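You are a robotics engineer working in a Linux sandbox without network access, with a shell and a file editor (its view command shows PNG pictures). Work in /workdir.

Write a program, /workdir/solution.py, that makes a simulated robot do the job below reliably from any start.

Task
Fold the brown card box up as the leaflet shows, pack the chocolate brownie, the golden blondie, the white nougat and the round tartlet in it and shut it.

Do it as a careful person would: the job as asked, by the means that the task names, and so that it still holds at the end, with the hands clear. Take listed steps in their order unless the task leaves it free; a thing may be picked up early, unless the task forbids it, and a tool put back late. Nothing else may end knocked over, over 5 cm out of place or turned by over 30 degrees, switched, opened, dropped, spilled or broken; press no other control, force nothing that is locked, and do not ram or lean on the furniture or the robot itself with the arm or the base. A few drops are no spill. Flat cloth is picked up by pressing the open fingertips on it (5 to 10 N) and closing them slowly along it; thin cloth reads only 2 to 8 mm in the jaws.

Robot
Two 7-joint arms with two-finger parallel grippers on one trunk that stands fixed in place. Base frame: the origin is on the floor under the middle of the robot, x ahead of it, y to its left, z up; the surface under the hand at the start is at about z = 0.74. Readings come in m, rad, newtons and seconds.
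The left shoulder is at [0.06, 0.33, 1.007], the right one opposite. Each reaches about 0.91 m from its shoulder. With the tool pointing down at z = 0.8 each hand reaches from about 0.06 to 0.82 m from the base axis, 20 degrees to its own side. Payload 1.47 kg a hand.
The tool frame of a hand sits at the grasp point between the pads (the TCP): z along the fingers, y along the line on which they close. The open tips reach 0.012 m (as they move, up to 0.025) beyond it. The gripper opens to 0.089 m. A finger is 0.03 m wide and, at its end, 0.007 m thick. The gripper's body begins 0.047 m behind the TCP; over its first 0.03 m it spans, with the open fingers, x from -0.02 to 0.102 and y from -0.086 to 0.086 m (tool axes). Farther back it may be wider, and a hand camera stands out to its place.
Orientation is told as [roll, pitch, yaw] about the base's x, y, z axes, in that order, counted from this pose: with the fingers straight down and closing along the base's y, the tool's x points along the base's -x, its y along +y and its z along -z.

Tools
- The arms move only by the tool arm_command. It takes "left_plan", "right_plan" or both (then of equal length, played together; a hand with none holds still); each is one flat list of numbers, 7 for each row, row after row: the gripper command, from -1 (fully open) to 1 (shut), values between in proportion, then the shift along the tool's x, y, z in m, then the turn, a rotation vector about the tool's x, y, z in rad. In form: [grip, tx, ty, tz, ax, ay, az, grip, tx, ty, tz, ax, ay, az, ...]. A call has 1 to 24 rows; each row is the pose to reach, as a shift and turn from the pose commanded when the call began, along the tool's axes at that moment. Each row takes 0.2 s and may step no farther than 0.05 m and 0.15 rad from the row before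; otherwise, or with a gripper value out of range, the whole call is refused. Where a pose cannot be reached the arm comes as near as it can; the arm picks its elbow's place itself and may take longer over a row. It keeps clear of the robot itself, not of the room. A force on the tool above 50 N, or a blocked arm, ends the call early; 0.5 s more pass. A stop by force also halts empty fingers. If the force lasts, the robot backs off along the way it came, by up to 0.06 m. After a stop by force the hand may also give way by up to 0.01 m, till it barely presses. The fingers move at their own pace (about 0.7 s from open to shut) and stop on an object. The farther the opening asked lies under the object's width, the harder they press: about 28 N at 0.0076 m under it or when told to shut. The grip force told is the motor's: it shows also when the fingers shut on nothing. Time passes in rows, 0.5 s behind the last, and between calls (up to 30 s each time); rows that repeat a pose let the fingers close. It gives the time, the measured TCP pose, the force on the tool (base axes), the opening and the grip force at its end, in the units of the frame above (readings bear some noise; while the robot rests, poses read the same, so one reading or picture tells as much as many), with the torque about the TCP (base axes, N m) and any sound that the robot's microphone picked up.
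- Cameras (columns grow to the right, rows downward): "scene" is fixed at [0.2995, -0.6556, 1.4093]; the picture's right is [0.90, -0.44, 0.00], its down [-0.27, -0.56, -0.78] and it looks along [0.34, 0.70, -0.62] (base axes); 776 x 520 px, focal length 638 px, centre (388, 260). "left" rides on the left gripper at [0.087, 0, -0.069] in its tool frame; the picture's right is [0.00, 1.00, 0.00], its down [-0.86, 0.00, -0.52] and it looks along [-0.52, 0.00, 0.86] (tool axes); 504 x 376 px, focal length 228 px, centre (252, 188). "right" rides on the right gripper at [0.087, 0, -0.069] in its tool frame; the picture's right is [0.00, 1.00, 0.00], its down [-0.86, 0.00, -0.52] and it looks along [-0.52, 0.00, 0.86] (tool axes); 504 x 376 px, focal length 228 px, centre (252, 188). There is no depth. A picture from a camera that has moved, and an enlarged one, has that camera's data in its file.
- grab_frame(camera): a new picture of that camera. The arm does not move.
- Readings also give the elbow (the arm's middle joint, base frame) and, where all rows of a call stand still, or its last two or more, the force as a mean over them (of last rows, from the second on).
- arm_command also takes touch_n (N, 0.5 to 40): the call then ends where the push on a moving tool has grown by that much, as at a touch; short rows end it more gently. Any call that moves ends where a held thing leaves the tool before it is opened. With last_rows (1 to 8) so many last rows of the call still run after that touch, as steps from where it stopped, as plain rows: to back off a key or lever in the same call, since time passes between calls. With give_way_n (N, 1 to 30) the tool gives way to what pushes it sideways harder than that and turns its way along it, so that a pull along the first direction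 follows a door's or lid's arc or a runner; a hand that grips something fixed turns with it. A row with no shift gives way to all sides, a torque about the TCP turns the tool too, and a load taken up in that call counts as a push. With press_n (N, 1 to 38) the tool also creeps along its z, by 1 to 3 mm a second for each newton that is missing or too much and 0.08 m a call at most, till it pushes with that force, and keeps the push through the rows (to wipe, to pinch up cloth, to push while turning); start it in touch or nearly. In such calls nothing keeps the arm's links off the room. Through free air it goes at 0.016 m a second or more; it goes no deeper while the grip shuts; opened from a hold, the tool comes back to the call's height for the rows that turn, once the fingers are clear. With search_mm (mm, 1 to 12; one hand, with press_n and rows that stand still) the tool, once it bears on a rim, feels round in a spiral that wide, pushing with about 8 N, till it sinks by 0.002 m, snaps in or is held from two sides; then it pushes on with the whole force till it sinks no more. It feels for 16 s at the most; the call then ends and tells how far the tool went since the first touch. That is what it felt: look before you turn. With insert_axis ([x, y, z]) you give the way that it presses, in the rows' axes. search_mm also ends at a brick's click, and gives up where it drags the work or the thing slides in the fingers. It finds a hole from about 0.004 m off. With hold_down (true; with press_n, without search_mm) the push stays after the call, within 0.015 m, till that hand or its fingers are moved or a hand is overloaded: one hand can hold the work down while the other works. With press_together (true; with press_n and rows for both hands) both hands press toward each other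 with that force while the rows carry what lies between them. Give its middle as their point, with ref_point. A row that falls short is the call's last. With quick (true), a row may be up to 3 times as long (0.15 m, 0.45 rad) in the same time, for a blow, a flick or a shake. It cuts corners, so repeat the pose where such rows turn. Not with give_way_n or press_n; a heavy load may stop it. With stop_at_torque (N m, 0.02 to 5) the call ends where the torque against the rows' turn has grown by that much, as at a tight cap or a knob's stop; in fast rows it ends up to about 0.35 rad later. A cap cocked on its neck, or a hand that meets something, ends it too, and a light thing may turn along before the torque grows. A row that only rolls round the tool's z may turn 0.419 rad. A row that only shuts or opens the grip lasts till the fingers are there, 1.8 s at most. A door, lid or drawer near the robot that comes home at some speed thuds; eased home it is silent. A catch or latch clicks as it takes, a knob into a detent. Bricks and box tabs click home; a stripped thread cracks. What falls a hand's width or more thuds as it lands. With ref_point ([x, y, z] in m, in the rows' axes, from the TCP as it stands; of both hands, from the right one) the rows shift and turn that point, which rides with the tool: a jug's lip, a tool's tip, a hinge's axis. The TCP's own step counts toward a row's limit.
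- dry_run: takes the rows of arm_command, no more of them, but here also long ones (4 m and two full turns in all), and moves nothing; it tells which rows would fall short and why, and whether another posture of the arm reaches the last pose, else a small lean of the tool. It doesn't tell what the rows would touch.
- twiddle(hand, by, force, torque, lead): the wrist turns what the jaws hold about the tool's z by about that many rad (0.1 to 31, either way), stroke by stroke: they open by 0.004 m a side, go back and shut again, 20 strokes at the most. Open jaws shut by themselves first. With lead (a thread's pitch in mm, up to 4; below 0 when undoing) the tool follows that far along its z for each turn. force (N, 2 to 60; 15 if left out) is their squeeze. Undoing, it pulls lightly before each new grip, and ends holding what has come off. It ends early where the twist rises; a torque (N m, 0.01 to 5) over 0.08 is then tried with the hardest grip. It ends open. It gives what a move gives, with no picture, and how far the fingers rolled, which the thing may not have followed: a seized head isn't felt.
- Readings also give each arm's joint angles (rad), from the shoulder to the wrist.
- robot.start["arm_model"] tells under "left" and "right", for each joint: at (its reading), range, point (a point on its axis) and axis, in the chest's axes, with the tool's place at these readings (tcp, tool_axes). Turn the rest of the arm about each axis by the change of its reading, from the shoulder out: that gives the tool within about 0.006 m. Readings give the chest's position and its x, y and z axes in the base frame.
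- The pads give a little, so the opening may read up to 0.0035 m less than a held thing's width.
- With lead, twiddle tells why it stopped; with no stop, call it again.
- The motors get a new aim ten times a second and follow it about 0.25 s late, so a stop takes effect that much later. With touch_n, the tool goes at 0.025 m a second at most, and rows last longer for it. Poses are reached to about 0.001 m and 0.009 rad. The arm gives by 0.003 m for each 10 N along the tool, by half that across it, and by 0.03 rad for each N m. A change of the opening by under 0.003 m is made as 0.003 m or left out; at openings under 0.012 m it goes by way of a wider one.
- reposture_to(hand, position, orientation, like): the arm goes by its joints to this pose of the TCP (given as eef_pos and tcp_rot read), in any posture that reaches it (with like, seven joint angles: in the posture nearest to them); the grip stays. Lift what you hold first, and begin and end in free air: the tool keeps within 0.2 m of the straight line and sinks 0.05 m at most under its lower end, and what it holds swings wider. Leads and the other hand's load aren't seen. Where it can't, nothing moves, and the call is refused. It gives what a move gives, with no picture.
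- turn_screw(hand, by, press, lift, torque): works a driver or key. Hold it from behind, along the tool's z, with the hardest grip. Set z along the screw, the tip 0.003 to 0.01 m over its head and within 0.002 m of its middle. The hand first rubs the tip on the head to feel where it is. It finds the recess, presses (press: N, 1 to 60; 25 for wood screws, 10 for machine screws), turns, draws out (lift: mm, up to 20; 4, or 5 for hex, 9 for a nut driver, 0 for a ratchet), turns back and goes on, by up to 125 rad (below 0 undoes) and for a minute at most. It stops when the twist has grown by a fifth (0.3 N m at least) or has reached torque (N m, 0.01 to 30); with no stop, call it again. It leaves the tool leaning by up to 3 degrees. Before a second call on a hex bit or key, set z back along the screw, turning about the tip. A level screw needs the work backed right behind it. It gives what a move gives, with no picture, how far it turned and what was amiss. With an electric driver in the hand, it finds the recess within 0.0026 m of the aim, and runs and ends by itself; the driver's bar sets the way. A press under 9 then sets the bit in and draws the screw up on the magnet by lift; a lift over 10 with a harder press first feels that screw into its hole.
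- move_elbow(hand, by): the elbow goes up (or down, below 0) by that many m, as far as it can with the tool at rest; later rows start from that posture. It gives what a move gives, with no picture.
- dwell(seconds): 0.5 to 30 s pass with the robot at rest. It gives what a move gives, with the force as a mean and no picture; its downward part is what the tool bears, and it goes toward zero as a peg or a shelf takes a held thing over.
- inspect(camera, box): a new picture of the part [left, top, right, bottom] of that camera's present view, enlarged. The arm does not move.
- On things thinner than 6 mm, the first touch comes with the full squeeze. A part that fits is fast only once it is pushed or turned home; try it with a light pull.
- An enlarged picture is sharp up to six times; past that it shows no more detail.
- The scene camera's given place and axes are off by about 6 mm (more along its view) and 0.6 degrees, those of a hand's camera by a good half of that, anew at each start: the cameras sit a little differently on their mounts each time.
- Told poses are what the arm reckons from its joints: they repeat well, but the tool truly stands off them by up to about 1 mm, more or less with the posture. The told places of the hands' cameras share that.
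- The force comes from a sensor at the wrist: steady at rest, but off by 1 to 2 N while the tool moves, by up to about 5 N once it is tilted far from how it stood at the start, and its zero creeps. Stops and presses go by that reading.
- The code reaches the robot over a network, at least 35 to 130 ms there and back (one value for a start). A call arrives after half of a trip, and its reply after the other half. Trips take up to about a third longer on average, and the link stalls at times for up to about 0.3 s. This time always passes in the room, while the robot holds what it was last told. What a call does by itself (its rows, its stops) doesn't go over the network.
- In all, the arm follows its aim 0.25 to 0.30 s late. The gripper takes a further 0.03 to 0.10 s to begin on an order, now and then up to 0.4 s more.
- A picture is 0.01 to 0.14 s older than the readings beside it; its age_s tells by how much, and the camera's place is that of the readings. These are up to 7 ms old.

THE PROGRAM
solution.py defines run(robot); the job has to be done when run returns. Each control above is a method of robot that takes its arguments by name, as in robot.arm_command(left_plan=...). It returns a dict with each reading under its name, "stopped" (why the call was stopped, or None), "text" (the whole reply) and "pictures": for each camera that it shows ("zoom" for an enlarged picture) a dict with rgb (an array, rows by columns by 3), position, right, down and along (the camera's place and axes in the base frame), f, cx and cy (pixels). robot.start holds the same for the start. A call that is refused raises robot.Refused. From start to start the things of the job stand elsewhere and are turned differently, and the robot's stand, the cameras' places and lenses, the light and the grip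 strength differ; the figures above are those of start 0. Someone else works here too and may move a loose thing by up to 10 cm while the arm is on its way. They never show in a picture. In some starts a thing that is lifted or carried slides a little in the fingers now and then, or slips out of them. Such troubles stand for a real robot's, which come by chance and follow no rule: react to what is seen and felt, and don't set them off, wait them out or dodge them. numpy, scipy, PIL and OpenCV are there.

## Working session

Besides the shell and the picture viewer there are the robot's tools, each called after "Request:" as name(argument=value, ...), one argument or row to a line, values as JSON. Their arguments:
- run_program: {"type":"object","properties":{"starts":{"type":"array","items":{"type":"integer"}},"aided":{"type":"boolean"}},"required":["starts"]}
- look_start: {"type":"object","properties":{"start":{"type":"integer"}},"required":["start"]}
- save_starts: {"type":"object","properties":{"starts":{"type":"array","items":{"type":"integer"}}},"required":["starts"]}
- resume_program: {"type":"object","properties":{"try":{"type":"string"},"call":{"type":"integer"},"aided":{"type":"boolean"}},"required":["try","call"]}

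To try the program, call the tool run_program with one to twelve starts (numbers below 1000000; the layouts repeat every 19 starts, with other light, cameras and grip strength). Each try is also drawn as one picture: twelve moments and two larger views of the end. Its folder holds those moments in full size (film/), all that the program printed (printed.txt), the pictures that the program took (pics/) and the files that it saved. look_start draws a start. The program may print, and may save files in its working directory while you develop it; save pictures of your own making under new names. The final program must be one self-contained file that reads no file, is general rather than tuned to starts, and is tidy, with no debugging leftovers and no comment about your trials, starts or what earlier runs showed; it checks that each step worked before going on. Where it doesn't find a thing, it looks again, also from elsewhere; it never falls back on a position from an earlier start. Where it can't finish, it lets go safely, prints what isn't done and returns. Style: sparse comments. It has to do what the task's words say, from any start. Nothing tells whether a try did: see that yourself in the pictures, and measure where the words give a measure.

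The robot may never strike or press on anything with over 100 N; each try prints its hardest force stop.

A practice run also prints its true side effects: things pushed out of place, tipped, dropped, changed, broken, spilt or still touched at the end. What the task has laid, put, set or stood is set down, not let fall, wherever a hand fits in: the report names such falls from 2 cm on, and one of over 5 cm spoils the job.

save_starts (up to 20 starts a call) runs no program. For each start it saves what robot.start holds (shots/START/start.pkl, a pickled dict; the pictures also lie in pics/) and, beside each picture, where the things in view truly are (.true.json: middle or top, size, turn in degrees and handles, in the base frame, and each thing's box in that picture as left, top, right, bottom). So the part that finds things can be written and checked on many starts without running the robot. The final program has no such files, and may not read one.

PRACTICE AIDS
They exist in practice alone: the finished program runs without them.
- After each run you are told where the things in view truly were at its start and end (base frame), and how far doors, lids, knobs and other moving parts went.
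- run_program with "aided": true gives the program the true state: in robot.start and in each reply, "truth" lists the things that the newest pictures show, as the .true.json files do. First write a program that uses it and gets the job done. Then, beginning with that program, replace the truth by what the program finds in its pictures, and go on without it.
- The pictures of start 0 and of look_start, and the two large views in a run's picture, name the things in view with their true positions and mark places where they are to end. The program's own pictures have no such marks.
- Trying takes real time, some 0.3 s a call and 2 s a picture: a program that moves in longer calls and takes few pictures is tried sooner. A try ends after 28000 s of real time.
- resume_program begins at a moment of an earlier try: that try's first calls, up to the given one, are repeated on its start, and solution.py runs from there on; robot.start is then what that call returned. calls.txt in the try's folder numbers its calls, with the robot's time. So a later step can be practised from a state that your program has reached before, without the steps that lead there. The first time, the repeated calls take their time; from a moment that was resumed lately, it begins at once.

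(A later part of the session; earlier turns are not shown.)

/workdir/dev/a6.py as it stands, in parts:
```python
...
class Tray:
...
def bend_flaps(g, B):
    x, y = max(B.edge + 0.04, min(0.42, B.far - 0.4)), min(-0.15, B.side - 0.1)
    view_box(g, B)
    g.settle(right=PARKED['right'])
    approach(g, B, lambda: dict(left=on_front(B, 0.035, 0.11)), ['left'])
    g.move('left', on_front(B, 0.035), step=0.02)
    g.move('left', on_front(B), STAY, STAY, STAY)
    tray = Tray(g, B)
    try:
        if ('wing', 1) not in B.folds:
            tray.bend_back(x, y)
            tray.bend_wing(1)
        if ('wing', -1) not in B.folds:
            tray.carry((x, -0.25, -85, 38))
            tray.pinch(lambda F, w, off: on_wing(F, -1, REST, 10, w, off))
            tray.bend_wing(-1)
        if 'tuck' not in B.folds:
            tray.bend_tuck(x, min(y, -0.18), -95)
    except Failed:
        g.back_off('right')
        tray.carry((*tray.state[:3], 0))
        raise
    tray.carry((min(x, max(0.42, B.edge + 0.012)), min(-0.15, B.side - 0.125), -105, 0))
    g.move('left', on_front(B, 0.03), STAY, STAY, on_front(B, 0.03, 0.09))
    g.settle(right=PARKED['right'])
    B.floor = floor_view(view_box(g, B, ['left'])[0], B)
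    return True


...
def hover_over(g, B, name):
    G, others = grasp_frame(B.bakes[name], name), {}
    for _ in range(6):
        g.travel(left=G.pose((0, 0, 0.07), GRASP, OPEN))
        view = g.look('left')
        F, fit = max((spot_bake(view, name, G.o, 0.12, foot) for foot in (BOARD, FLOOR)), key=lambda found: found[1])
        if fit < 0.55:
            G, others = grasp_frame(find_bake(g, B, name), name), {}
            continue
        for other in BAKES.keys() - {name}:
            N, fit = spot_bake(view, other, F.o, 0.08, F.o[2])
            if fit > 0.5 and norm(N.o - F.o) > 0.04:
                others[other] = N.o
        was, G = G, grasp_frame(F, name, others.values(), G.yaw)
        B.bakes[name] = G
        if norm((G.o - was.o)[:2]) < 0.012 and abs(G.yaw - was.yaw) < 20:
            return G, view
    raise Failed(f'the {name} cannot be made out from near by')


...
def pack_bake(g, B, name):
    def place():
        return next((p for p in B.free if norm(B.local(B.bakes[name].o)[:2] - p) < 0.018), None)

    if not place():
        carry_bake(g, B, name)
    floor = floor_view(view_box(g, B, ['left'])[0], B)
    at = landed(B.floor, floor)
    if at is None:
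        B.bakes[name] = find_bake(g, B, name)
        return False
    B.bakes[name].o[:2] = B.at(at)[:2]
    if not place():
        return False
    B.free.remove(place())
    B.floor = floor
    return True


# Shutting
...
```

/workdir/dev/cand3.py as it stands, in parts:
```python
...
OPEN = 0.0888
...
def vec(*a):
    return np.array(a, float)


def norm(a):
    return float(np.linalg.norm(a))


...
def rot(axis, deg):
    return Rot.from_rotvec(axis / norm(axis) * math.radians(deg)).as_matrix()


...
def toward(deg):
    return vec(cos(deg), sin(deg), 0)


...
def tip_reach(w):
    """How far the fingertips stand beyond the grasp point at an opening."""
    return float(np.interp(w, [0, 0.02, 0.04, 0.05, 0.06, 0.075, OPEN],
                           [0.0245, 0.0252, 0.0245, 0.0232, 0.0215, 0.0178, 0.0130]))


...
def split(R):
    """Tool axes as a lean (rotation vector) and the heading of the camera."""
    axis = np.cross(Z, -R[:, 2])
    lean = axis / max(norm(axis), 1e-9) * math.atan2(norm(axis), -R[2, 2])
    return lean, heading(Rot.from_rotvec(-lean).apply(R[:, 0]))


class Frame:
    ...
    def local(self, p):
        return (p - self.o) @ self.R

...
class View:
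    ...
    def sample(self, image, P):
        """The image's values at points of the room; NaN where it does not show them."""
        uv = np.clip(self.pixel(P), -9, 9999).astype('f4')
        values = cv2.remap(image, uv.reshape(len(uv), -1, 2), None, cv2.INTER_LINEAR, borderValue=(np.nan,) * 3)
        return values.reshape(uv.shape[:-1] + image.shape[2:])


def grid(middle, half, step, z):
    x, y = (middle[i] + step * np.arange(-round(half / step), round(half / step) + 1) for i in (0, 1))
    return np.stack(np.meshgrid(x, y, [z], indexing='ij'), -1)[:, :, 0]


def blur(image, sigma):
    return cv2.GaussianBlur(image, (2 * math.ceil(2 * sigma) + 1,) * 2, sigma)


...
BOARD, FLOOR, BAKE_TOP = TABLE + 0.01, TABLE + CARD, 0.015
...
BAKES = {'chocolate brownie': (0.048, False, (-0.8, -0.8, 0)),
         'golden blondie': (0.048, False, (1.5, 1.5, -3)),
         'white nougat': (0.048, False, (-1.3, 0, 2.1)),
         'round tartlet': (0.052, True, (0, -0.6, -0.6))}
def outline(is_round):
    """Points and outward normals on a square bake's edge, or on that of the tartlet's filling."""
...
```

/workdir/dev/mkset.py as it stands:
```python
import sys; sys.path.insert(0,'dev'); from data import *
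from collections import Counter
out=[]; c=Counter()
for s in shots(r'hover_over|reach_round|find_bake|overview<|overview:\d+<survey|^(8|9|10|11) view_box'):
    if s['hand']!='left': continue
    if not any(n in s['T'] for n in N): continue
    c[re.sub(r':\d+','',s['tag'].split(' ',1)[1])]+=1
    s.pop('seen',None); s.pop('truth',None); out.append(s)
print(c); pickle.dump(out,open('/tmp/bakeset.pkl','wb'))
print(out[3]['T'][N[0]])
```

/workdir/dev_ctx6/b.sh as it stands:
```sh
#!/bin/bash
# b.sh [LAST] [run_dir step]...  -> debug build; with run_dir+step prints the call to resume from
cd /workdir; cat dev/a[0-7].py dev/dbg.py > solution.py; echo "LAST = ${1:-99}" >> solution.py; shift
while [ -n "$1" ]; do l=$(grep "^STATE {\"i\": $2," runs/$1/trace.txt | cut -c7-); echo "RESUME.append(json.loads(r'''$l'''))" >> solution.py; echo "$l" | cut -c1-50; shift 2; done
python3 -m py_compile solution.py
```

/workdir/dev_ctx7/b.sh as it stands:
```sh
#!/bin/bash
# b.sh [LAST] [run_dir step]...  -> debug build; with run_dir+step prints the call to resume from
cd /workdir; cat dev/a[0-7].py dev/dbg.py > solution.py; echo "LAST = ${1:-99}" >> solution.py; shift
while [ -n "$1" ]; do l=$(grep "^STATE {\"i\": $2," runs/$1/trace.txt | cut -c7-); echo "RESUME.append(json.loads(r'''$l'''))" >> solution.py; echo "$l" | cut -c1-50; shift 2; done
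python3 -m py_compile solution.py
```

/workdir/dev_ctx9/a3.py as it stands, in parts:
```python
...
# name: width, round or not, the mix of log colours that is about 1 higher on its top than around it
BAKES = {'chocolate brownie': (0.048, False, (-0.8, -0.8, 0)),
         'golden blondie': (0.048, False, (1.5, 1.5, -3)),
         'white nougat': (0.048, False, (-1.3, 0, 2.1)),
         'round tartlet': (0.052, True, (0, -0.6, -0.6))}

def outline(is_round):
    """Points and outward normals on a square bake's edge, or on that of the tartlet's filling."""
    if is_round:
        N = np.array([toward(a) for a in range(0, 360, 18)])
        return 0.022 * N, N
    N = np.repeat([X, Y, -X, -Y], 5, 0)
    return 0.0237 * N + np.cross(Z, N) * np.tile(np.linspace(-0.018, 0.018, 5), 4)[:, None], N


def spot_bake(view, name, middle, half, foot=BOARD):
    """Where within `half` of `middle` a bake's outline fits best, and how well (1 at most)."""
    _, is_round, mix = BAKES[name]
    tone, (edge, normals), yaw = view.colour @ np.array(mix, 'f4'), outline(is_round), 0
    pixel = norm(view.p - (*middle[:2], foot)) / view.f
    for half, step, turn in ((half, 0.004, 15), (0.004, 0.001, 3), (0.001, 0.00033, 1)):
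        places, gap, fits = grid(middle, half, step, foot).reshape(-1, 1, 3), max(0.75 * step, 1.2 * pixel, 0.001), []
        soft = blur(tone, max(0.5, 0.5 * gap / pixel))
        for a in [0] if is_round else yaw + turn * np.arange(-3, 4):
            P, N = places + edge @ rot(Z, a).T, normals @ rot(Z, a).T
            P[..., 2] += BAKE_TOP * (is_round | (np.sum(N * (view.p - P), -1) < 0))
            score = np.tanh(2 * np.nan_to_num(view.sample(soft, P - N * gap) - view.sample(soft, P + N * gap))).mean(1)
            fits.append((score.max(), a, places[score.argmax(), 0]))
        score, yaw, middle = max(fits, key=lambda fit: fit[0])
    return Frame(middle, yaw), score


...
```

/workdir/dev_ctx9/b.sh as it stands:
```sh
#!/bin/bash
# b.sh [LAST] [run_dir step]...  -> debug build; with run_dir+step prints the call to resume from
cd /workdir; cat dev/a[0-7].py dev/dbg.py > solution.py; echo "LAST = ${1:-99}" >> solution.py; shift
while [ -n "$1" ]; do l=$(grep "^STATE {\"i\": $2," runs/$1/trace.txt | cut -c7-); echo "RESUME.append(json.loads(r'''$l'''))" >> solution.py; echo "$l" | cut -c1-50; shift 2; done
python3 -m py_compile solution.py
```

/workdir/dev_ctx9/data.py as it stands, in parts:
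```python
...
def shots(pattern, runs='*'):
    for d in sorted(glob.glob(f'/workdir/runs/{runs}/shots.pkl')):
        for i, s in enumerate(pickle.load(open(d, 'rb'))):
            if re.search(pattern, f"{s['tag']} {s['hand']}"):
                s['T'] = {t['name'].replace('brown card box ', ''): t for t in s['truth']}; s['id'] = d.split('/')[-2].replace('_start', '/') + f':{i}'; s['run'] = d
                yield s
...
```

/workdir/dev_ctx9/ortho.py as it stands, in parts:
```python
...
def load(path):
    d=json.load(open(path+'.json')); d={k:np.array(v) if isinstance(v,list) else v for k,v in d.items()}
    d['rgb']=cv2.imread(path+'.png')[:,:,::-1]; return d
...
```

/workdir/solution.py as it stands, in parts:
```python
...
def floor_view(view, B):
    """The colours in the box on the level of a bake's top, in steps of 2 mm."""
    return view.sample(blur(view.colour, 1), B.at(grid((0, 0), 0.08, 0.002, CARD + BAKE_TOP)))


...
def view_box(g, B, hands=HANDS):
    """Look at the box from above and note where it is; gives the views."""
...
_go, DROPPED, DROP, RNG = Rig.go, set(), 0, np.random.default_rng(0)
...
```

```bash
cd /workdir && cp dev/cand3.py solution.py && python3 dev/mkset.py && cat > dev/ev.py <<'E'
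import sys; sys.path.insert(0,'dev'); from data import *
exec(load('a0','a1','a2','a3'))
from PIL import Image
D=pickle.load(open('/tmp/bakeset.pkl','rb'))
H=[s for s in D if 'hover_over' in s['tag']]
def cases(H):
    for s in H:
        p,R,w=s['hands']['left']; aim=p+R[:,2]*tip_reach(w)
        ts=[(norm(np.array(t['centre'][:2])-aim[:2]),n) for n,t in s['T'].items() if n in N]
        d,n=min(ts); t=s['T'][n]
        if d<0.03 and t['tilt']<3: yield s,n,t,aim
def run(spot,H,label):
    res={}
    for s,n,t,aim in cases(H):
        v=View(s['pic'],s['mount'],s['w']); foot=BOARD if t['foot_top_z'][0]>0.747 else FLOOR
        F,fit=spot(v,n,aim,0.05,foot)
        res.setdefault((n,s['id'][:3]=='081'),[]).append((norm(F.o[:2]-t['centre'][:2])*1000,fit,s['id']))
    print(label)
    for k,a in sorted(res.items()):
        e=np.array([x[0] for x in a]); f=np.array([x[1] for x in a])
        print('  ',k,len(a),'err med %.1f'%np.median(e),'worst',[(round(x[0],1),round(float(x[1]),2),x[2]) for x in sorted(a)[-3:]],'fit min',np.sort(f)[:3])
if __name__=='__main__':
    run(spot_bake,H,'present')
E
time python3 dev/ev.py
```

```text
Counter({'view_box<pack_bake': 303, 'hover_over<reach_round': 270, 'hover_over': 144, 'reach_round<carry_bake': 132, 'reach_round<pack_bake': 100, 'view_box<wings_in': 86, 'overview<find_bake': 75, 'overview<survey': 62, 'view_box<tuck_in': 34, 'hover_over<pack_bake': 16, 'view_box<approach': 6})
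{'name': 'chocolate brownie', 'centre': [0.546, -0.227, 0.753], 'size': [0.048, 0.048, 0.02], 'yaw': -12.0, 'tilt': 0, 'foot_top_z': [0.743, 0.764]}
present
   ('chocolate brownie', False) 79 err med 1.1 worst [(10.7, 0.54, '055/6:55'), (11.3, 0.53, '055/6:47'), (11.3, 0.54, '055/6:59')] fit min [0.53 0.54 0.54]
   ('chocolate brownie', True) 33 err med 4.4 worst [(8.9, 0.54, '081/146:4'), (9.8, 0.55, '081/7:6'), (12.5, 0.49, '081/146:2')] fit min [0.48 0.49 0.52]
   ('golden blondie', False) 63 err med 1.3 worst [(3.2, 0.84, '071/40:53'), (3.2, 0.87, '052/16:36'), (4.6, 0.78, '055/11:35')] fit min [0.72 0.74 0.76]
   ('golden blondie', True) 36 err med 3.4 worst [(5.4, 0.67, '081/0:12'), (5.8, 0.84, '081/1:3'), (5.9, 0.79, '081/9:9')] fit min [0.67 0.68 0.69]
   ('round tartlet', False) 56 err med 0.8 worst [(2.3, 0.95, '062/29:84'), (2.5, 0.97, '055/7:43'), (3.3, 0.96, '055/11:41')] fit min [0.86 0.86 0.87]
   ('round tartlet', True) 36 err med 3.3 worst [(7.4, 0.32, '081/5:12'), (18.7, 0.3, '081/3:9'), (20.6, 0.31, '081/10:12')] fit min [0.3  0.31 0.32]
   ('white nougat', False) 67 err med 1.0 worst [(2.0, 0.94, '062/29:79'), (2.4, 0.9, '062/29:70'), (2.9, 0.94, '055/11:38')] fit min [0.77 0.8  0.8 ]
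   ('white nougat', True) 36 err med 3.6 worst [(5.9, 0.93, '081/3:14'), (6.2, 0.94, '081/0:5'), (6.6, 0.73, '081/3:12')] fit min [0.66 0.73 0.73]
real	0m10.152s
user	0m9.392s
sys	0m0.882s
```

```bash
cd /workdir && cat > dev/ev2.py <<'E'
import sys; sys.path.insert(0,'dev'); from ev import *
ids=sys.argv[1:]
A=Image.new('RGB',(504*3,376*((len(ids)+2)//3)))
for i,k in enumerate(ids):
    s=[s for s in D if s['id']==k][0]; A.paste(Image.fromarray(s['pic']['rgb']),(i%3*504,i//3*376))
A.save('view/o.png')
E
python3 dev/ev2.py 081/5:12 081/3:9 081/10:12 055/6:55 081/7:6 081/146:2
```

```text
(no output)
```

View /workdir/view/o.png

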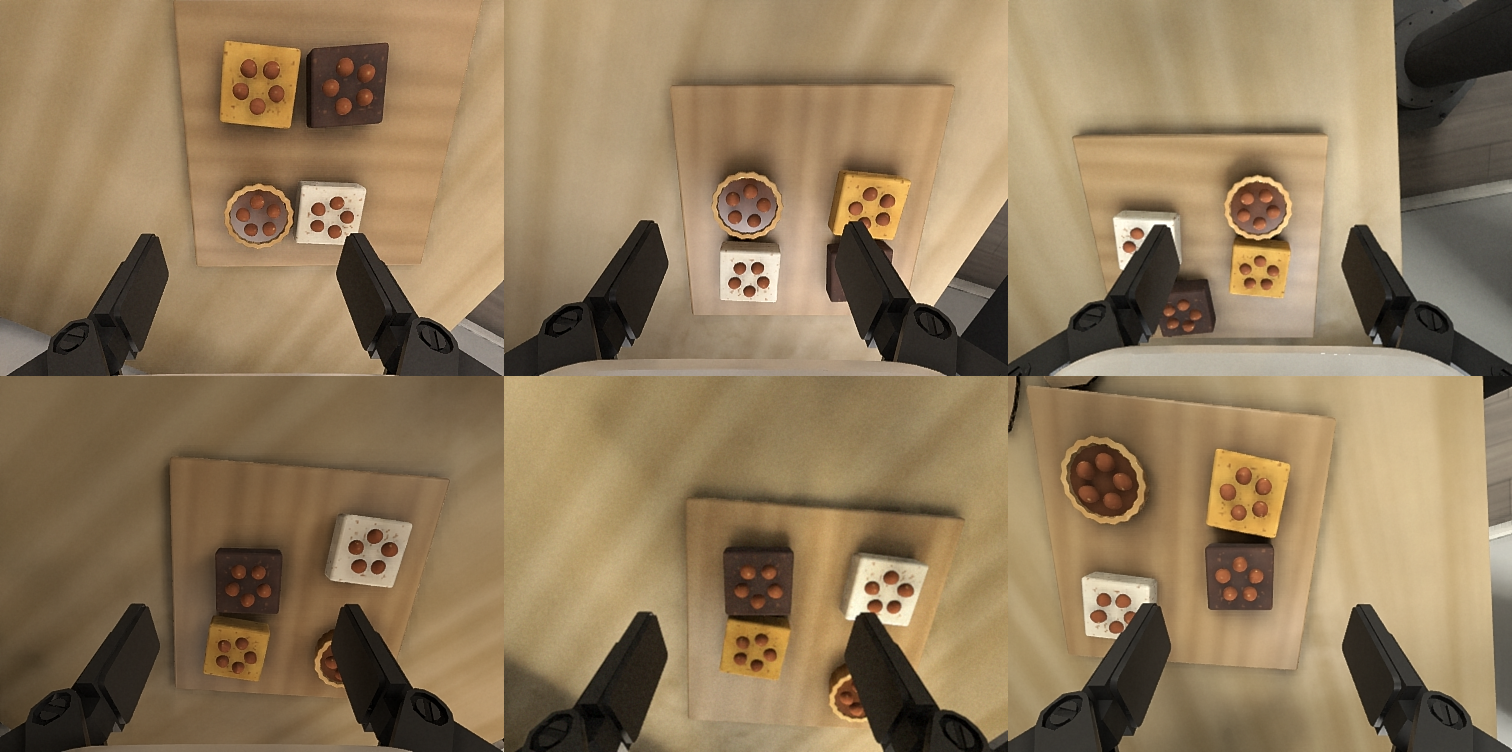

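```bash
cd /workdir && cat > dev/ev3.py <<'E'
import sys; sys.path.insert(0,'dev'); from ev import *
from multiprocessing import Pool
RING=np.array([0.0125*toward(a)+0.017*Z for a in range(0,360,18)])
def nuts(view, soft, places):
    power=(np.abs(np.fft.rfft(np.nan_to_num(view.sample(soft, places+RING)),axis=1))**2).sum(2)
    return power[:,5]/(power[:,1:].sum(1)+0.2)
def spot(view,name,middle,half,foot,mix,bonus,low,exclude=None):
    is_round=BAKES[name][1]
    tone, (edge, normals), yaw = view.colour @ np.array(mix, 'f4'), outline(is_round), 0
    pixel = norm(view.p - (*middle[:2], foot)) / view.f
    for half, step, turn in ((half, 0.004, 15), (0.004, 0.001, 3), (0.001, 0.00033, 1)):
        places, gap, fits = grid(middle, half, step, foot).reshape(-1, 1, 3), max(0.75 * step, 1.2 * pixel, 0.001), []
        soft = blur(tone, max(0.5, 0.5 * gap / pixel))
        extra = nuts(view, blur(view.colour,1), places) if bonus else np.zeros(len(places))
        pen = 0 if exclude is None else -9.0*(np.linalg.norm(places[:,0,:2]-exclude[:2],axis=1)<0.035)
        for a in [0] if is_round else yaw + turn * np.arange(-3, 4):
            P, Nn = places + edge @ rot(Z, a).T, normals @ rot(Z, a).T
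            P[..., 2] += BAKE_TOP * (is_round | (np.sum(Nn * (view.p - P), -1) < 0))
            score = np.maximum(low,np.tanh(2 * np.nan_to_num(view.sample(soft, P - Nn * gap) - view.sample(soft, P + Nn * gap)))).mean(1)
            tot=score+bonus*extra+pen; i=tot.argmax()
            fits.append((tot[i], score[i], extra[i], a, places[i, 0]))
        _, score, ex, yaw, middle = max(fits, key=lambda fit: fit[0])
    return Frame(middle, yaw), score, ex
O=[s for s in D if 'overview' in s['tag']][::2]+[s for s in pickle.load(open('/tmp/ov081.pkl','rb'))][::2]
def job(args):
    kind,i,n,mix,bonus,low=args; s=(H if kind=='H' else O)[i]; t=s['T'].get(n)
    v=View(s['pic'],s['mount'],s['w']); p,R,w=s['hands']['left']; aim=p+R[:,2]*tip_reach(w)
    true=np.array(t['centre']) if t else None; foot=BOARD if not t or t['foot_top_z'][0]>0.747 else FLOOR
    mid,half=(aim,0.12) if kind=='H' else (vec(0.6,0.2,0),0.29)
    out=dict(id=s['id'],kind=kind)
    if t and t['tilt']<3 and (norm((true-aim)[:2])<0.03 if kind=='H' else true[1]>0.02):
        F,f,e=spot(v,n,mid,half,foot,mix,bonus,low); out.update(err=norm((F.o-true)[:2])*1000,fit=f,nut=e)
    if i%2==0:
        F,f,e=spot(v,n,mid,half,BOARD,mix,bonus,low,true if t else vec(9,9,9)); out.update(false=f,fnut=e,on=min([(norm((F.o-u['centre'])[:2]),k.split()[-1]) for k,u in s['T'].items() if k in N])[1])
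    return out
def trial(pool,n,mix,bonus,low,kinds='HO'):
    print(n,mix,'bonus',bonus,'low',low)
    for kind in kinds:
        r=pool.map(job,[(kind,i,n,mix,bonus,low) for i in range(len(H if kind=='H' else O))],8)
        T=[x for x in r if 'err' in x]; Fa=[x for x in r if 'false' in x]
        print('  ',kind,len(T),'err',np.median([x['err'] for x in T]).round(1),[(round(x['err']),x['id']) for x in sorted(T,key=lambda x:-x['err'])[:3]],'fit',np.sort([x['fit'] for x in T])[:4],'nut',np.percentile([x['nut'] for x in T],[0,5,50]),
              '| false',[(round(float(x['false']),2),x['on']) for x in sorted(Fa,key=lambda x:-x['false'])[:3]],flush=True)
if __name__=='__main__':
    with Pool(2) as pool:
        for a in eval(sys.argv[1]): trial(pool,N[a[0]],*a[1:])
E
python3 - <<'E'
import sys; sys.path.insert(0,'dev'); from data import *
out=[s for s in shots(r'overview','081_*')]
for s in out: s.pop('seen'); s.pop('truth')
print(len(out)); pickle.dump(out,open('/tmp/ov081.pkl','wb'))
E
time python3 dev/ev3.py "[(0,(-0.8,-0.8,0),0,-1),(0,(-0.8,-0.8,0),0.5,-1),(0,(-1.3,-1.3,1.4),0.5,-1),(3,(0,-0.6,-0.6),0,-1),(3,(-1,-1,0.8),0.5,-1),(3,(0,-2,1),0.5,-1)]"
```

```text
36
chocolate brownie (-0.8, -0.8, 0) bonus 0 low -1
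   H 112 err 1.4 [(13, '081/146:2'), (11, '055/6:59'), (11, '055/6:47')] fit [0.48 0.49 0.52 0.53] nut [0. 0. 0.] | false [(0.58, 'nougat'), (0.57, 'nougat'), (0.54, 'nougat')]
   O 54 err 3.9 [(9, '071/41:0'), (8, '060/34:0'), (6, '071/55:0')] fit [0.64 0.79 0.79 0.81] nut [0. 0. 0.] | false [(0.62, 'tartlet'), (0.62, 'tartlet'), (0.61, 'tartlet')]
chocolate brownie (-0.8, -0.8, 0) bonus 0.5 low -1
   H 112 err 1.1 [(12, '081/7:6'), (6, '081/3:7'), (6, '081/0:2')] fit [0.32 0.44 0.47 0.47] nut [0.19 0.43 0.74] | false [(0.58, 'nougat'), (0.57, 'nougat'), (0.54, 'blondie')]
   O 54 err 3.4 [(11, '071/41:0'), (7, '060/34:0'), (6, '081/0:8')] fit [0.49 0.73 0.75 0.76] nut [0.65 0.73 0.84] | false [(0.62, 'tartlet'), (0.62, 'tartlet'), (0.61, 'tartlet')]
chocolate brownie (-1.3, -1.3, 1.4) bonus 0.5 low -1
   H 112 err 1.0 [(6, '081/3:7'), (5, '081/0:2'), (5, '081/6:7')] fit [0.28 0.44 0.45 0.48] nut [0.2  0.49 0.75] | false [(0.56, 'nougat'), (0.55, 'nougat'), (0.53, 'nougat')]
   O 54 err 3.4 [(11, '071/41:0'), (7, '060/34:0'), (6, '081/0:8')] fit [0.55 0.69 0.74 0.75] nut [0.65 0.72 0.85] | false [(0.57, 'tartlet'), (0.54, 'tartlet'), (0.53, 'tartlet')]
round tartlet (0, -0.6, -0.6) bonus 0 low -1
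   H 92 err 1.4 [(140, '081/10:12'), (98, '081/5:12'), (19, '081/3:9')] fit [0.3  0.33 0.34 0.55] nut [0. 0. 0.] | false [(0.43, 'brownie'), (0.41, 'blondie'), (0.4, 'brownie')]
   O 67 err 3.1 [(11, '071/41:0'), (7, '060/34:0'), (7, '060/27:0')] fit [0.74 0.79 0.86 0.87] nut [0. 0. 0.] | false [(0.52, 'brownie'), (0.51, 'brownie'), (0.48, 'brownie')]
round tartlet (-1, -1, 0.8) bonus 0.5 low -1
   H 92 err 1.5 [(140, '081/10:12'), (117, '081/10:13'), (106, '081/5:12')] fit [0.23 0.3  0.34 0.41] nut [0.05 0.36 0.71] | false [(0.45, 'brownie'), (0.41, 'nougat'), (0.4, 'brownie')]
   O 67 err 3.3 [(11, '071/41:0'), (7, '060/27:0'), (7, '060/34:0')] fit [0.47 0.51 0.52 0.53] nut [0.18 0.35 0.82] | false [(0.59, 'brownie'), (0.49, 'brownie'), (0.42, 'tartlet')]
round tartlet (0, -2, 1) bonus 0.5 low -1
   H 92 err 1.5 [(140, '081/10:12'), (117, '081/10:13'), (106, '081/5:12')] fit [0.22 0.29 0.31 0.4 ] nut [0.05 0.36 0.7 ] | false [(0.4, 'brownie'), (0.38, 'nougat'), (0.37, 'nougat')]
   O 67 err 3.1 [(11, '071/41:0'), (7, '060/27:0'), (7, '060/34:0')] fit [0.51 0.58 0.61 0.62] nut [0.21 0.35 0.83] | false [(0.39, 'tartlet'), (0.39, 'tartlet'), (0.39, 'tartlet')]
real	3m38.514s
user	6m13.655s
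sys	0m48.096s
```

```bash
cd /workdir && cat > dev/ev4.py <<'E'
import sys; sys.path.insert(0,'dev'); from ev3 import *
ims=[]
for k in ['081/10:12','081/10:13','081/10:14','081/5:12','081/3:9','081/0:9']:
    s=[s for s in D if s['id']==k][0]; t=s['T'][N[3]]; v=View(s['pic'],s['mount'],s['w'])
    c=np.array([*t['centre'][:2],BOARD])
    places=grid(c,0.008,0.0005,BOARD).reshape(-1,1,3); e=nuts(v,blur(v.colour,1),places); c=places[e.argmax(),0]
    im=v.sample(np.asarray(s['pic']['rgb'],'f4'),grid(c,0.04,0.0002,BOARD+BAKE_TOP)); im=np.nan_to_num(im).astype('u1').copy()
    cv2.circle(im,(200,200),110,(0,255,0),1); ims.append(im)
    print(k,t['tilt'],t['foot_top_z'],'off',(c-t['centre'])[:2]*1000,'nut %.2f'%e.max())
    for r in (0.018,0.020,0.021,0.022,0.023,0.024,0.025,0.027):
        print('    ',r,np.nanmedian(v.sample(v.colour,(c+np.array([r*toward(a) for a in range(0,360,9)])+BAKE_TOP*Z)[None])[0],0))
Image.fromarray(np.vstack([np.hstack(ims[:3]),np.hstack(ims[3:])])).save('view/o.png')
E
python3 dev/ev4.py
```

```text
081/10:12 0 [0.75, 0.77] off [-3.  -7.5] nut 0.52
     0.018 [5.18 4.86 4.62]
     0.02 [5.08 4.85 4.58]
     0.021 [5.03 4.79 4.55]
     0.022 [5.03 4.78 4.55]
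     0.023 [5.02 4.78 4.65]
     0.024 [5.04 4.83 4.61]
     0.025 [5.01 4.82 4.53]
     0.027 [5.22 5.06 4.79]
081/10:13 0 [0.75, 0.77] off [1.5 0.5] nut 0.78
     0.018 [4.54 4.15 3.74]
     0.02 [4.69 4.36 3.86]
     0.021 [5.17 4.96 4.61]
     0.022 [5.33 5.12 4.74]
     0.023 [5.29 5.11 4.73]
     0.024 [5.26 5.06 4.69]
     0.025 [5.11 4.92 4.58]
     0.027 [4.71 4.53 4.26]
081/10:14 0 [0.75, 0.77] off [1. 4.] nut 0.95
     0.018 [4.7  4.24 3.8 ]
     0.02 [4.82 4.45 4.  ]
     0.021 [5.24 5.03 4.67]
     0.022 [5.44 5.24 4.86]
     0.023 [5.45 5.26 4.9 ]
     0.024 [5.39 5.18 4.8 ]
     0.025 [5.18 4.97 4.61]
     0.027 [4.97 4.76 4.45]
081/5:12 0 [0.75, 0.77] off [4.  0.5] nut 0.49
     0.018 [4.93 4.64 4.37]
     0.02 [5.12 4.98 4.68]
     0.021 [5.14 5.   4.66]
     0.022 [5.09 4.9  4.58]
     0.023 [5.   4.8  4.51]
     0.024 [5.02 4.74 4.33]
     0.025 [5.07 4.86 4.55]
     0.027 [5.09 4.9  4.63]
081/3:9 0 [0.75, 0.77] off [ 4. -8.] nut 0.52
     0.018 [5.03 4.69 4.52]
     0.02 [5.21 5.04 4.76]
     0.021 [5.29 5.09 4.82]
     0.022 [5.23 5.09 4.76]
     0.023 [5.23 5.09 4.73]
     0.024 [4.87 4.65 4.3 ]
     0.025 [4.94 4.76 4.48]
     0.027 [5.2  5.05 4.74]
081/0:9 0 [0.75, 0.77] off [-2. -3.] nut 0.44
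     0.018 [5.01 4.62 4.28]
     0.02 [5.   4.6  4.15]
     0.021 [5.11 4.79 4.22]
     0.022 [5.5  5.35 4.96]
     0.023 [5.54 5.38 4.99]
     0.024 [5.47 5.34 4.98]
     0.025 [5.41 5.2  4.86]
     0.027 [5.15 4.91 4.47]
```

View /workdir/view/o.png

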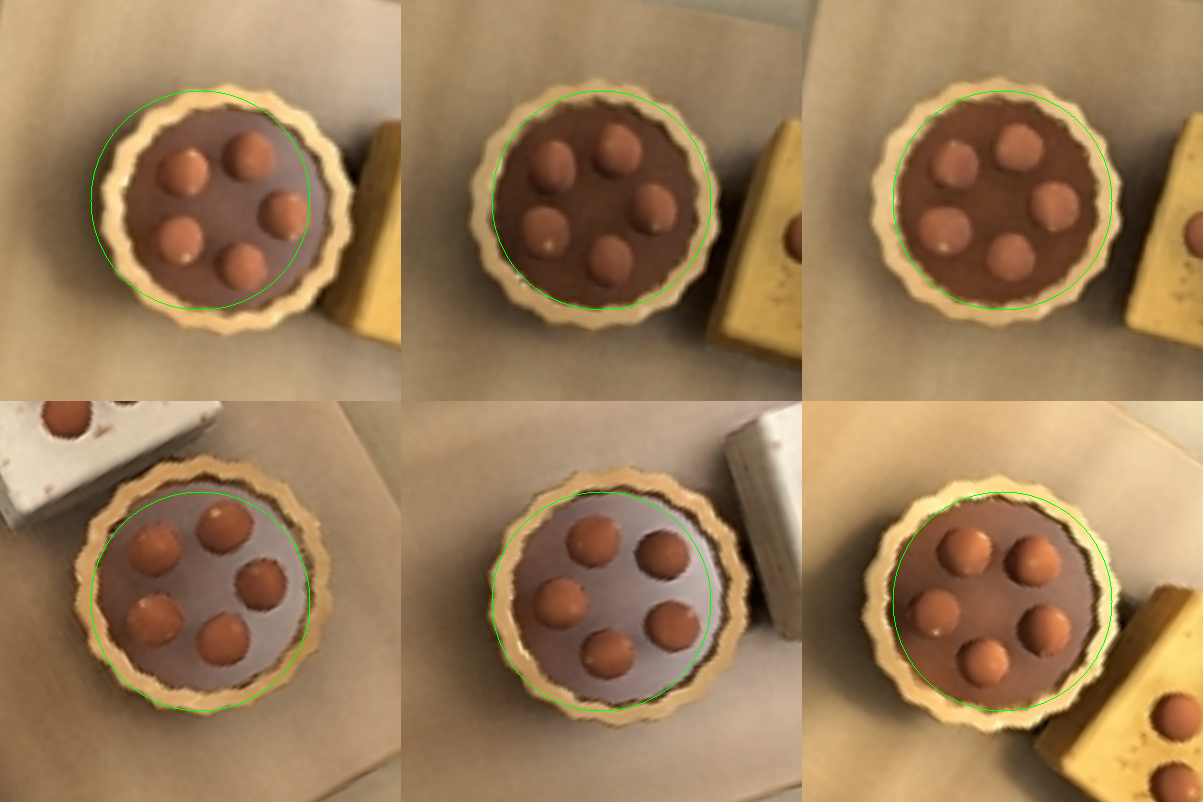

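```bash
cd /workdir && python3 - <<'E'
s=open('dev/ev3.py').read()
s=s.replace("RING=np.array([0.0125*","_outline=outline\ndef outline(r):\n    e,n=_outline(r); return (0.021*n if r else e),n\nRING=np.array([0.012*")
s=s.replace("if bonus else np.zeros","if bonus and step>0.002 else np.zeros")
s=s.replace("_, score, ex, yaw, middle = max(fits, key=lambda fit: fit[0])","_, score, e_, yaw, middle = max(fits, key=lambda fit: fit[0])\n        if step>0.002: ex=e_")
open('dev/ev3.py','w').write(s)
E
export OMP_NUM_THREADS=1; time python3 dev/ev3.py "[(3,(0,-0.6,-0.6),0,-1),(3,(0,-1.2,0),0,-1),(3,(0,-2,0.7),0,-1),(3,(0,-2,0.7),0.3,-1),(3,(0.5,-2.5,0.8),0.3,-1),(0,(-1.3,-1.3,1.4),0.5,0),(0,(-1.5,-1.5,2),0.5,-1),(0,(-0.8,-2,1.7),0.5,-0.3)]"
```

```text
round tartlet (0, -0.6, -0.6) bonus 0 low -1
   H 92 err 1.3 [(136, '081/10:12'), (92, '081/5:12'), (26, '081/3:9')] fit [0.3  0.32 0.33 0.45] nut [0. 0. 0.] | false [(0.41, 'brownie'), (0.4, 'brownie'), (0.38, 'brownie')]
   O 67 err 3.1 [(11, '071/41:0'), (7, '060/27:0'), (7, '060/34:0')] fit [0.77 0.88 0.89 0.89] nut [0. 0. 0.] | false [(0.49, 'brownie'), (0.48, 'brownie'), (0.47, 'brownie')]
round tartlet (0, -1.2, 0) bonus 0 low -1
   H 92 err 1.3 [(136, '081/10:12'), (93, '081/5:12'), (26, '081/3:9')] fit [0.29 0.33 0.36 0.49] nut [0. 0. 0.] | false [(0.41, 'brownie'), (0.41, 'brownie'), (0.4, 'brownie')]
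   O 67 err 3.1 [(11, '071/41:0'), (7, '060/27:0'), (7, '060/34:0')] fit [0.81 0.88 0.89 0.9 ] nut [0. 0. 0.] | false [(0.53, 'brownie'), (0.49, 'brownie'), (0.48, 'brownie')]
round tartlet (0, -2, 0.7) bonus 0 low -1
   H 92 err 1.3 [(6, '081/7:10'), (6, '081/3:11'), (5, '081/9:13')] fit [0.5  0.58 0.61 0.62] nut [0. 0. 0.] | false [(0.46, 'brownie'), (0.45, 'brownie'), (0.43, 'brownie')]
   O 67 err 3.1 [(11, '071/41:0'), (7, '060/27:0'), (7, '060/34:0')] fit [0.86 0.89 0.9  0.9 ] nut [0. 0. 0.] | false [(0.59, 'brownie'), (0.53, 'brownie'), (0.52, 'brownie')]
round tartlet (0, -2, 0.7) bonus 0.3 low -1
   H 92 err 1.3 [(6, '081/7:10'), (6, '081/3:11'), (5, '081/9:13')] fit [0.5  0.58 0.61 0.62] nut [0.07 0.21 0.56] | false [(0.46, 'brownie'), (0.45, 'brownie'), (0.43, 'brownie')]
   O 67 err 3.1 [(11, '071/41:0'), (7, '060/27:0'), (7, '060/34:0')] fit [0.86 0.89 0.9  0.9 ] nut [0.02 0.13 0.62] | false [(0.59, 'brownie'), (0.53, 'brownie'), (0.52, 'brownie')]
round tartlet (0.5, -2.5, 0.8) bonus 0.3 low -1
   H 92 err 1.3 [(6, '081/7:10'), (6, '081/3:11'), (5, '081/9:13')] fit [0.5  0.59 0.62 0.64] nut [0.07 0.26 0.56] | false [(0.45, 'brownie'), (0.43, 'brownie'), (0.42, 'brownie')]
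   O 67 err 3.1 [(11, '071/41:0'), (7, '060/27:0'), (7, '060/34:0')] fit [0.87 0.9  0.9  0.9 ] nut [0.02 0.13 0.63] | false [(0.57, 'brownie'), (0.52, 'brownie'), (0.51, 'brownie')]
chocolate brownie (-1.3, -1.3, 1.4) bonus 0.5 low 0
   H 112 err 1.2 [(6, '081/0:2'), (6, '081/3:5'), (6, '081/3:7')] fit [0.47 0.48 0.54 0.59] nut [0.21 0.31 0.65] | false [(0.56, 'nougat'), (0.56, 'nougat'), (0.54, 'nougat')]
   O 54 err 3.7 [(9, '071/41:0'), (8, '060/34:0'), (6, '071/55:0')] fit [0.69 0.77 0.77 0.79] nut [0.2  0.36 0.7 ] | false [(0.57, 'tartlet'), (0.55, 'tartlet'), (0.54, 'tartlet')]
chocolate brownie (-1.5, -1.5, 2) bonus 0.5 low -1
   H 112 err 1.2 [(7, '081/8:4'), (7, '081/3:5'), (7, '081/7:5')] fit [0.44 0.46 0.52 0.54] nut [0.2  0.3  0.65] | false [(0.54, 'nougat'), (0.54, 'nougat'), (0.53, 'nougat')]
   O 54 err 3.5 [(87, '050/0:0'), (9, '071/41:0'), (8, '060/34:0')] fit [0.67 0.68 0.7  0.72] nut [0.29 0.4  0.7 ] | false [(0.68, 'nougat'), (0.49, 'tartlet'), (0.48, 'tartlet')]
chocolate brownie (-0.8, -2, 1.7) bonus 0.5 low -0.3
   H 112 err 1.2 [(7, '081/3:5'), (6, '081/0:2'), (6, '081/3:7')] fit [0.47 0.47 0.54 0.58] nut [0.21 0.32 0.65] | false [(0.55, 'nougat'), (0.54, 'nougat'), (0.53, 'nougat')]
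   O 54 err 3.7 [(9, '071/41:0'), (8, '060/34:0'), (6, '060/27:0')] fit [0.69 0.76 0.79 0.79] nut [0.2  0.36 0.7 ] | false [(0.54, 'tartlet'), (0.52, 'tartlet'), (0.51, 'tartlet')]
real	4m33.299s
user	7m58.890s
sys	0m48.708s
```

```bash
cd /workdir && export OMP_NUM_THREADS=1; time python3 dev/ev3.py "[(1,(1.5,1.5,-3),0,-1),(1,(1.5,1.5,-3),0.4,-0.3),(2,(-1.3,0,2.1),0,-1),(2,(-1.3,0,2.1),0.4,-0.3),(3,(0.5,-2.7,1),0.4,-0.3),(0,(-1,-1.5,1.4),0.4,-0.3)]"
```

```text
golden blondie (1.5, 1.5, -3) bonus 0 low -1
   H 99 err 1.7 [(6, '081/9:9'), (6, '081/1:3'), (5, '081/0:12')] fit [0.67 0.68 0.69 0.72] nut [0. 0. 0.] | false [(0.47, 'tartlet'), (0.46, 'tartlet'), (0.46, 'tartlet')]
   O 61 err 4.9 [(9, '071/41:0'), (8, '055/15:0'), (8, '081/4:8')] fit [0.61 0.61 0.66 0.68] nut [0. 0. 0.] | false [(0.58, 'tartlet'), (0.56, 'tartlet'), (0.54, 'tartlet')]
golden blondie (1.5, 1.5, -3) bonus 0.4 low -0.3
   H 99 err 1.7 [(6, '081/9:9'), (6, '081/1:3'), (5, '081/0:12')] fit [0.67 0.68 0.69 0.72] nut [0.11 0.2  0.47] | false [(0.49, 'tartlet'), (0.46, 'tartlet'), (0.46, 'tartlet')]
   O 61 err 4.9 [(9, '071/41:0'), (8, '055/15:0'), (8, '081/4:8')] fit [0.61 0.61 0.66 0.68] nut [0.28 0.4  0.63] | false [(0.58, 'tartlet'), (0.55, 'tartlet'), (0.54, 'tartlet')]
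white nougat (-1.3, 0, 2.1) bonus 0 low -1
   H 103 err 1.4 [(7, '081/3:12'), (6, '081/0:5'), (6, '081/3:14')] fit [0.66 0.73 0.73 0.74] nut [0. 0. 0.] | false [(0.4, 'nougat'), (0.39, 'nougat'), (0.39, 'nougat')]
   O 63 err 3.1 [(11, '071/41:0'), (7, '060/34:0'), (6, '071/55:0')] fit [0.62 0.74 0.75 0.8 ] nut [0. 0. 0.] | false [(0.54, 'brownie'), (0.46, 'nougat'), (0.45, 'tartlet')]
white nougat (-1.3, 0, 2.1) bonus 0.4 low -0.3
   H 103 err 1.4 [(7, '081/3:12'), (6, '081/0:5'), (6, '081/3:14')] fit [0.66 0.73 0.73 0.74] nut [0.25 0.31 0.53] | false [(0.49, 'brownie'), (0.4, 'nougat'), (0.39, 'nougat')]
   O 63 err 3.1 [(11, '071/41:0'), (7, '060/34:0'), (6, '071/55:0')] fit [0.62 0.74 0.75 0.8 ] nut [0.35 0.46 0.73] | false [(0.46, 'nougat'), (0.45, 'tartlet'), (0.45, 'tartlet')]
round tartlet (0.5, -2.7, 1) bonus 0.4 low -0.3
   H 92 err 1.3 [(6, '081/7:10'), (6, '081/3:11'), (5, '081/6:11')] fit [0.56 0.6  0.65 0.66] nut [0.07 0.26 0.56] | false [(0.47, 'brownie'), (0.44, 'brownie'), (0.43, 'brownie')]
   O 67 err 3.1 [(11, '071/41:0'), (7, '060/27:0'), (7, '060/34:0')] fit [0.87 0.88 0.89 0.9 ] nut [0.08 0.35 0.63] | false [(0.58, 'brownie'), (0.53, 'brownie'), (0.47, 'brownie')]
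chocolate brownie (-1, -1.5, 1.4) bonus 0.4 low -0.3
   H 112 err 1.2 [(7, '081/3:5'), (6, '081/0:2'), (6, '081/3:7')] fit [0.45 0.45 0.52 0.54] nut [0.13 0.28 0.64] | false [(0.55, 'nougat'), (0.54, 'nougat'), (0.53, 'nougat')]
   O 54 err 3.7 [(9, '071/41:0'), (8, '060/34:0'), (6, '071/55:0')] fit [0.65 0.75 0.76 0.76] nut [0.2  0.32 0.7 ] | false [(0.54, 'tartlet'), (0.52, 'tartlet'), (0.51, 'tartlet')]
real	5m54.891s
user	10m18.342s
sys	1m8.147s
```

```bash
cd /workdir && grep -h "landed" runs/07[1-3]_start*/trace.txt runs/06[0-9]_start*/trace.txt | python3 -c "
import sys,re,numpy as np
E=[];far=[]
for l in sys.stdin:
    if 'None' in l or 'CHEAT' in l: continue
    a=[float(x) for x in re.findall(r'-?\d+\.?\d*',l)]
    e=np.array(a[:2])-a[3:5]; E.append(e)
    d=min(np.hypot(a[3]-x,a[4]-y) for x,y in ((34,33),(-34,33),(34,-27),(-34,-27)))
    if np.abs(e).max()>4 or d>5: print(l.strip())
E=np.array(E);print(len(E),E.mean(0),E.std(0))
"; grep -l "DROP" runs/*/trace.txt | paste -s
```

```text
landed [26. 30.  0.] true [34. 32. 13.]
landed [-40.  34.   0.] true [-35.  34.  13.]
landed [-40. -26.   0.] true [-33. -26.  13.]
landed [ 26. -24.   0.] true [ 34. -26.  13.]
landed [-40. -26.   0.] true [-34. -27.  13.]
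landed [26. 24.  0.] true [34. 33. 13.]
landed [-40.  36.   0.] true [-35.  35.  13.]
landed [34. 36.  0.] true [36. 38. 13.]
landed [-40. -26.   0.] true [-34. -24.  13.]
landed [-40. -26.   0.] true [-34. -25.  13.]
landed [ 28. -26.   0.] true [ 35. -27.  13.]
landed [-40. -28.   0.] true [-33. -27.  13.]
landed [-38. -24.   0.] true [-33. -23.  13.]
landed [-32.  48.   0.] true [-26.  45.  13.]
landed [ 28. -26.   0.] true [ 33. -27.  13.]
landed [-4. 32.  0.] true [-3. 33. 13.]
landed [-22. -28.   0.] true [-22. -29.  13.]
landed [-40. -26.   0.] true [-34. -25.  13.]
landed [-40. -26.   0.] true [-41. -25.  13.]
118 [-2.02542373  0.00847458] [2.12515947 1.52657678]
runs/062_start20/trace.txt	runs/062_start22/trace.txt	runs/062_start24/trace.txt	runs/062_start28/trace.txt	runs/062_start29/trace.txt
```

```bash
cd /workdir && cp -r dev/a3.py dev/old/a3_cand3.py && cp dev/a6.py dev/old/a6_cand3.py && python3 - <<'E'
s=open('dev/a3.py').read()
def rep(a,b):
    global s
    assert s.count(a)==1,a
    s=s.replace(a,b)
rep("(0.048, False, (-0.8, -0.8, 0))","(0.048, False, (-1, -1.5, 1.4))")
rep("(0.052, True, (0, -0.6, -0.6))}","(0.052, True, (0.5, -2.7, 1))}\nNUT_RING = np.array([0.012 * toward(a) + 0.017 * Z for a in range(0, 360, 18)])")
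rep("return 0.022 * N, N","return 0.021 * N, N")
rep('''def spot_bake(view''','''def nuts(view, places):
    """How clearly the ring of five hazelnuts shows around each place (1 at most)."""
    ring = np.nan_to_num(view.sample(blur(view.colour, 1), places + NUT_RING))
    power = (np.abs(np.fft.rfft(ring, axis=1)) ** 2).sum(2)
    return power[:, 5] / (power[:, 1:].sum(1) + 0.2)


def spot_bake(view''')
rep("for half, step, turn in ((half, 0.004, 15), (0.004, 0.001, 3), (0.001, 0.00033, 1)):","for half, step, turn, by_nuts in ((half, 0.004, 15, 0.4), (0.004, 0.001, 3, 0), (0.001, 0.00033, 1, 0)):")
rep("        soft = blur(tone, max(0.5, 0.5 * gap / pixel))\n","        soft, bonus = blur(tone, max(0.5, 0.5 * gap / pixel)), by_nuts * nuts(view, places)\n")
rep("            score = np.tanh(2 * np.nan_to_num(view.sample(soft, P - N * gap) - view.sample(soft, P + N * gap))).mean(1)\n",
    "            contrast = np.nan_to_num(view.sample(soft, P - N * gap) - view.sample(soft, P + N * gap))\n            score = np.maximum(-0.3, np.tanh(2 * contrast)).mean(1) + bonus\n")
open('dev/a3.py','w').write(s)
E
cat > dev/ev5.py <<'E'
import sys; sys.path.insert(0,'dev'); from ev import *
rng=np.random.default_rng(0)
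res={}
for s in D:
    if 'view_box<pack_bake' not in re.sub(r':\d+','',s['tag']) or not s['zoom']: continue
    B=Frame(*s['B'][:2]); v=View(s['pic'],s['mount'],s['w'])
    n=N[int(s['tag'].split()[0])-8]; t=s['T'].get(n)
    if not t or np.abs(B.local(np.array(t['centre']))[:2]).max()>0.07: continue
    F,fit=spot_bake(v,n,np.array(t['centre'])+rng.uniform(-0.007,0.007,3),0.012,FLOOR)
    res.setdefault(n,[]).append((round(norm(F.o[:2]-t['centre'][:2])*1000,1),round(float(fit),2),t['tilt'],s['id']))
for n,a in res.items(): print(n,len(a),np.median([x[0] for x in a]),sorted(a)[-3:],'fit',np.percentile([x[1] for x in a],[0,10,50]))
def V(f,w=None):
    j=json.load(open(f+'.json')); j['rgb']=np.asarray(Image.open(f+'.png').convert('RGB'))
    return View(j,np.zeros(6),w)
v=V('runs/079_start146/pics/346_left',OPEN)
for foot in (BOARD,FLOOR):
    F,fit=spot_bake(v,N[0],vec(0.44,0.17,0),0.12,foot); print(F.o*1000,F.yaw,fit)
run(spot_bake,H,'new')
E
python3 dev/ev5.py
```

```text
Traceback (most recent call last):
  File "/workdir/dev/ev5.py", line 5, in <module>
    if 'view_box<pack_bake' not in re.sub(r':\d+','',s['tag']) or not s['zoom']: continue
                                                                      ~^^^^^^^^
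KeyError: 'zoom'
```

```bash
cd /workdir && sed -i "s/not s\['zoom'\]/not s.get('zoom')/" dev/ev5.py && python3 dev/ev5.py
```

```text
chocolate brownie 32 1.1 [(2.1, 0.47, 0, '062/32:47'), (2.1, 0.5, 0, '071/45:48'), (2.2, 0.54, 0, '062/29:60')] fit [0.36 0.4  0.55]
golden blondie 29 1.8 [(3.2, 0.82, 0, '071/42:54'), (3.2, 0.84, 0, '062/22:51'), (3.4, 0.89, 0, '071/43:59')] fit [0.72 0.81 0.85]
white nougat 31 1.2 [(2.1, 0.96, 0, '062/36:66'), (2.2, 0.98, 0, '062/29:83'), (2.5, 0.97, 0, '071/43:63')] fit [0.79 0.94 0.96]
round tartlet 16 1.5499999999999998 [(1.9, 0.92, 0, '071/45:61'), (1.9, 0.93, 0, '071/40:64'), (2.4, 0.92, 0, '071/42:63')] fit [0.72 0.85 0.92]
[440.67 178.34 750.  ] -19 0.6575409
[444.   181.34 743.  ] -19 0.38499883
new
   ('chocolate brownie', False) 79 err med 1.0 worst [(2.2, 0.77, '050/0:31'), (2.8, 0.66, '054/9:9'), (3.2, 0.71, '055/11:32')] fit min [0.61 0.62 0.62]
   ('chocolate brownie', True) 33 err med 2.9 worst [(6.0, 0.8, '081/3:7'), (6.5, 0.72, '081/0:2'), (6.7, 0.67, '081/3:5')] fit min [0.45 0.45 0.52]
   ('golden blondie', False) 63 err med 1.3 worst [(3.2, 0.84, '071/40:53'), (3.2, 0.87, '052/16:36'), (4.6, 0.78, '055/11:35')] fit min [0.72 0.74 0.76]
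   ('golden blondie', True) 36 err med 3.4 worst [(5.4, 0.67, '081/0:12'), (5.8, 0.84, '081/1:3'), (5.9, 0.79, '081/9:9')] fit min [0.67 0.68 0.69]
   ('round tartlet', False) 56 err med 0.9 worst [(2.0, 0.91, '052/16:42'), (2.5, 0.9, '055/7:43'), (3.3, 0.93, '055/11:41')] fit min [0.85 0.87 0.88]
   ('round tartlet', True) 36 err med 2.7 worst [(5.1, 0.93, '081/6:11'), (5.5, 0.92, '081/3:11'), (5.8, 0.6, '081/7:10')] fit min [0.56 0.6  0.65]
   ('white nougat', False) 67 err med 1.0 worst [(2.0, 0.94, '062/29:79'), (2.4, 0.9, '062/29:70'), (2.9, 0.94, '055/11:38')] fit min [0.77 0.8  0.8 ]
   ('white nougat', True) 36 err med 3.6 worst [(5.9, 0.93, '081/3:14'), (6.2, 0.94, '081/0:5'), (6.6, 0.73, '081/3:12')] fit min [0.66 0.73 0.73]
```

```bash
cd /workdir && python3 - <<'E'
s=open('dev/a6.py').read()
def rep(a,b):
    global s
    assert s.count(a)==1,a
    s=s.replace(a,b)
rep("        if fit < 0.55:\n            G, others","        if fit < (0.35 if norm((F.o - G.o)[:2]) < 0.012 else 0.55):\n            G, others")
rep("- p) < 0.018), None)","- p) < 0.013), None)")
rep('''    floor = floor_view(view_box(g, B, ['left'])[0], B)
    at = landed''','''    whole, enlarged = view_box(g, B, ['left'])
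    floor = floor_view(whole, B)
    at = landed''')
rep("    B.bakes[name].o[:2] = B.at(at)[:2]\n","    B.bakes[name] = spot_bake(enlarged, name, B.at(at), 0.012, FLOOR)[0]\n")
rep('''    B.free.remove(place())
''','''    B.free.remove(place())
    # The place before or behind it keeps its distance from where it has come to lie.
    u, v, _ = B.local(B.bakes[name].o)
    B.free = [(x, y if x * u < 0 else v + math.copysign(max(0.056, abs(y - v)), y - v)) for x, y in B.free]
''')
open('dev/a6.py','w').write(s)
E
cat > dev/x4.py <<'E'
_carry, SHOVED = carry_bake, set()
def carry_bake(g, B, name):
    first, keep = name not in SHOVED, B.free[0]; SHOVED.add(name)
    if first:
        s = np.sign(keep[0])
        opts = [(0, -0.0105), (0, -0.0105), (0, -0.018), (-s * 0.016, -0.006)] if keep[1] > 0 else [(0, 0), (0, 0), (0, 0), (-s * 0.016, 0) if len(B.free) == 2 else (0, 0)]
        d = opts[int(RNG.integers(4))]; B.free[0] = (keep[0] + d[0], keep[1] + d[1])
        print('   !! SHOVE', d, 'slot', np.round(keep, 3), file=TRACE)
    try: _carry(g, B, name)
    finally: B.free[0] = keep
E
dev/b.sh && cat dev/x4.py >> solution.py && python3 -m py_compile solution.py
```

```text
(no output)
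```

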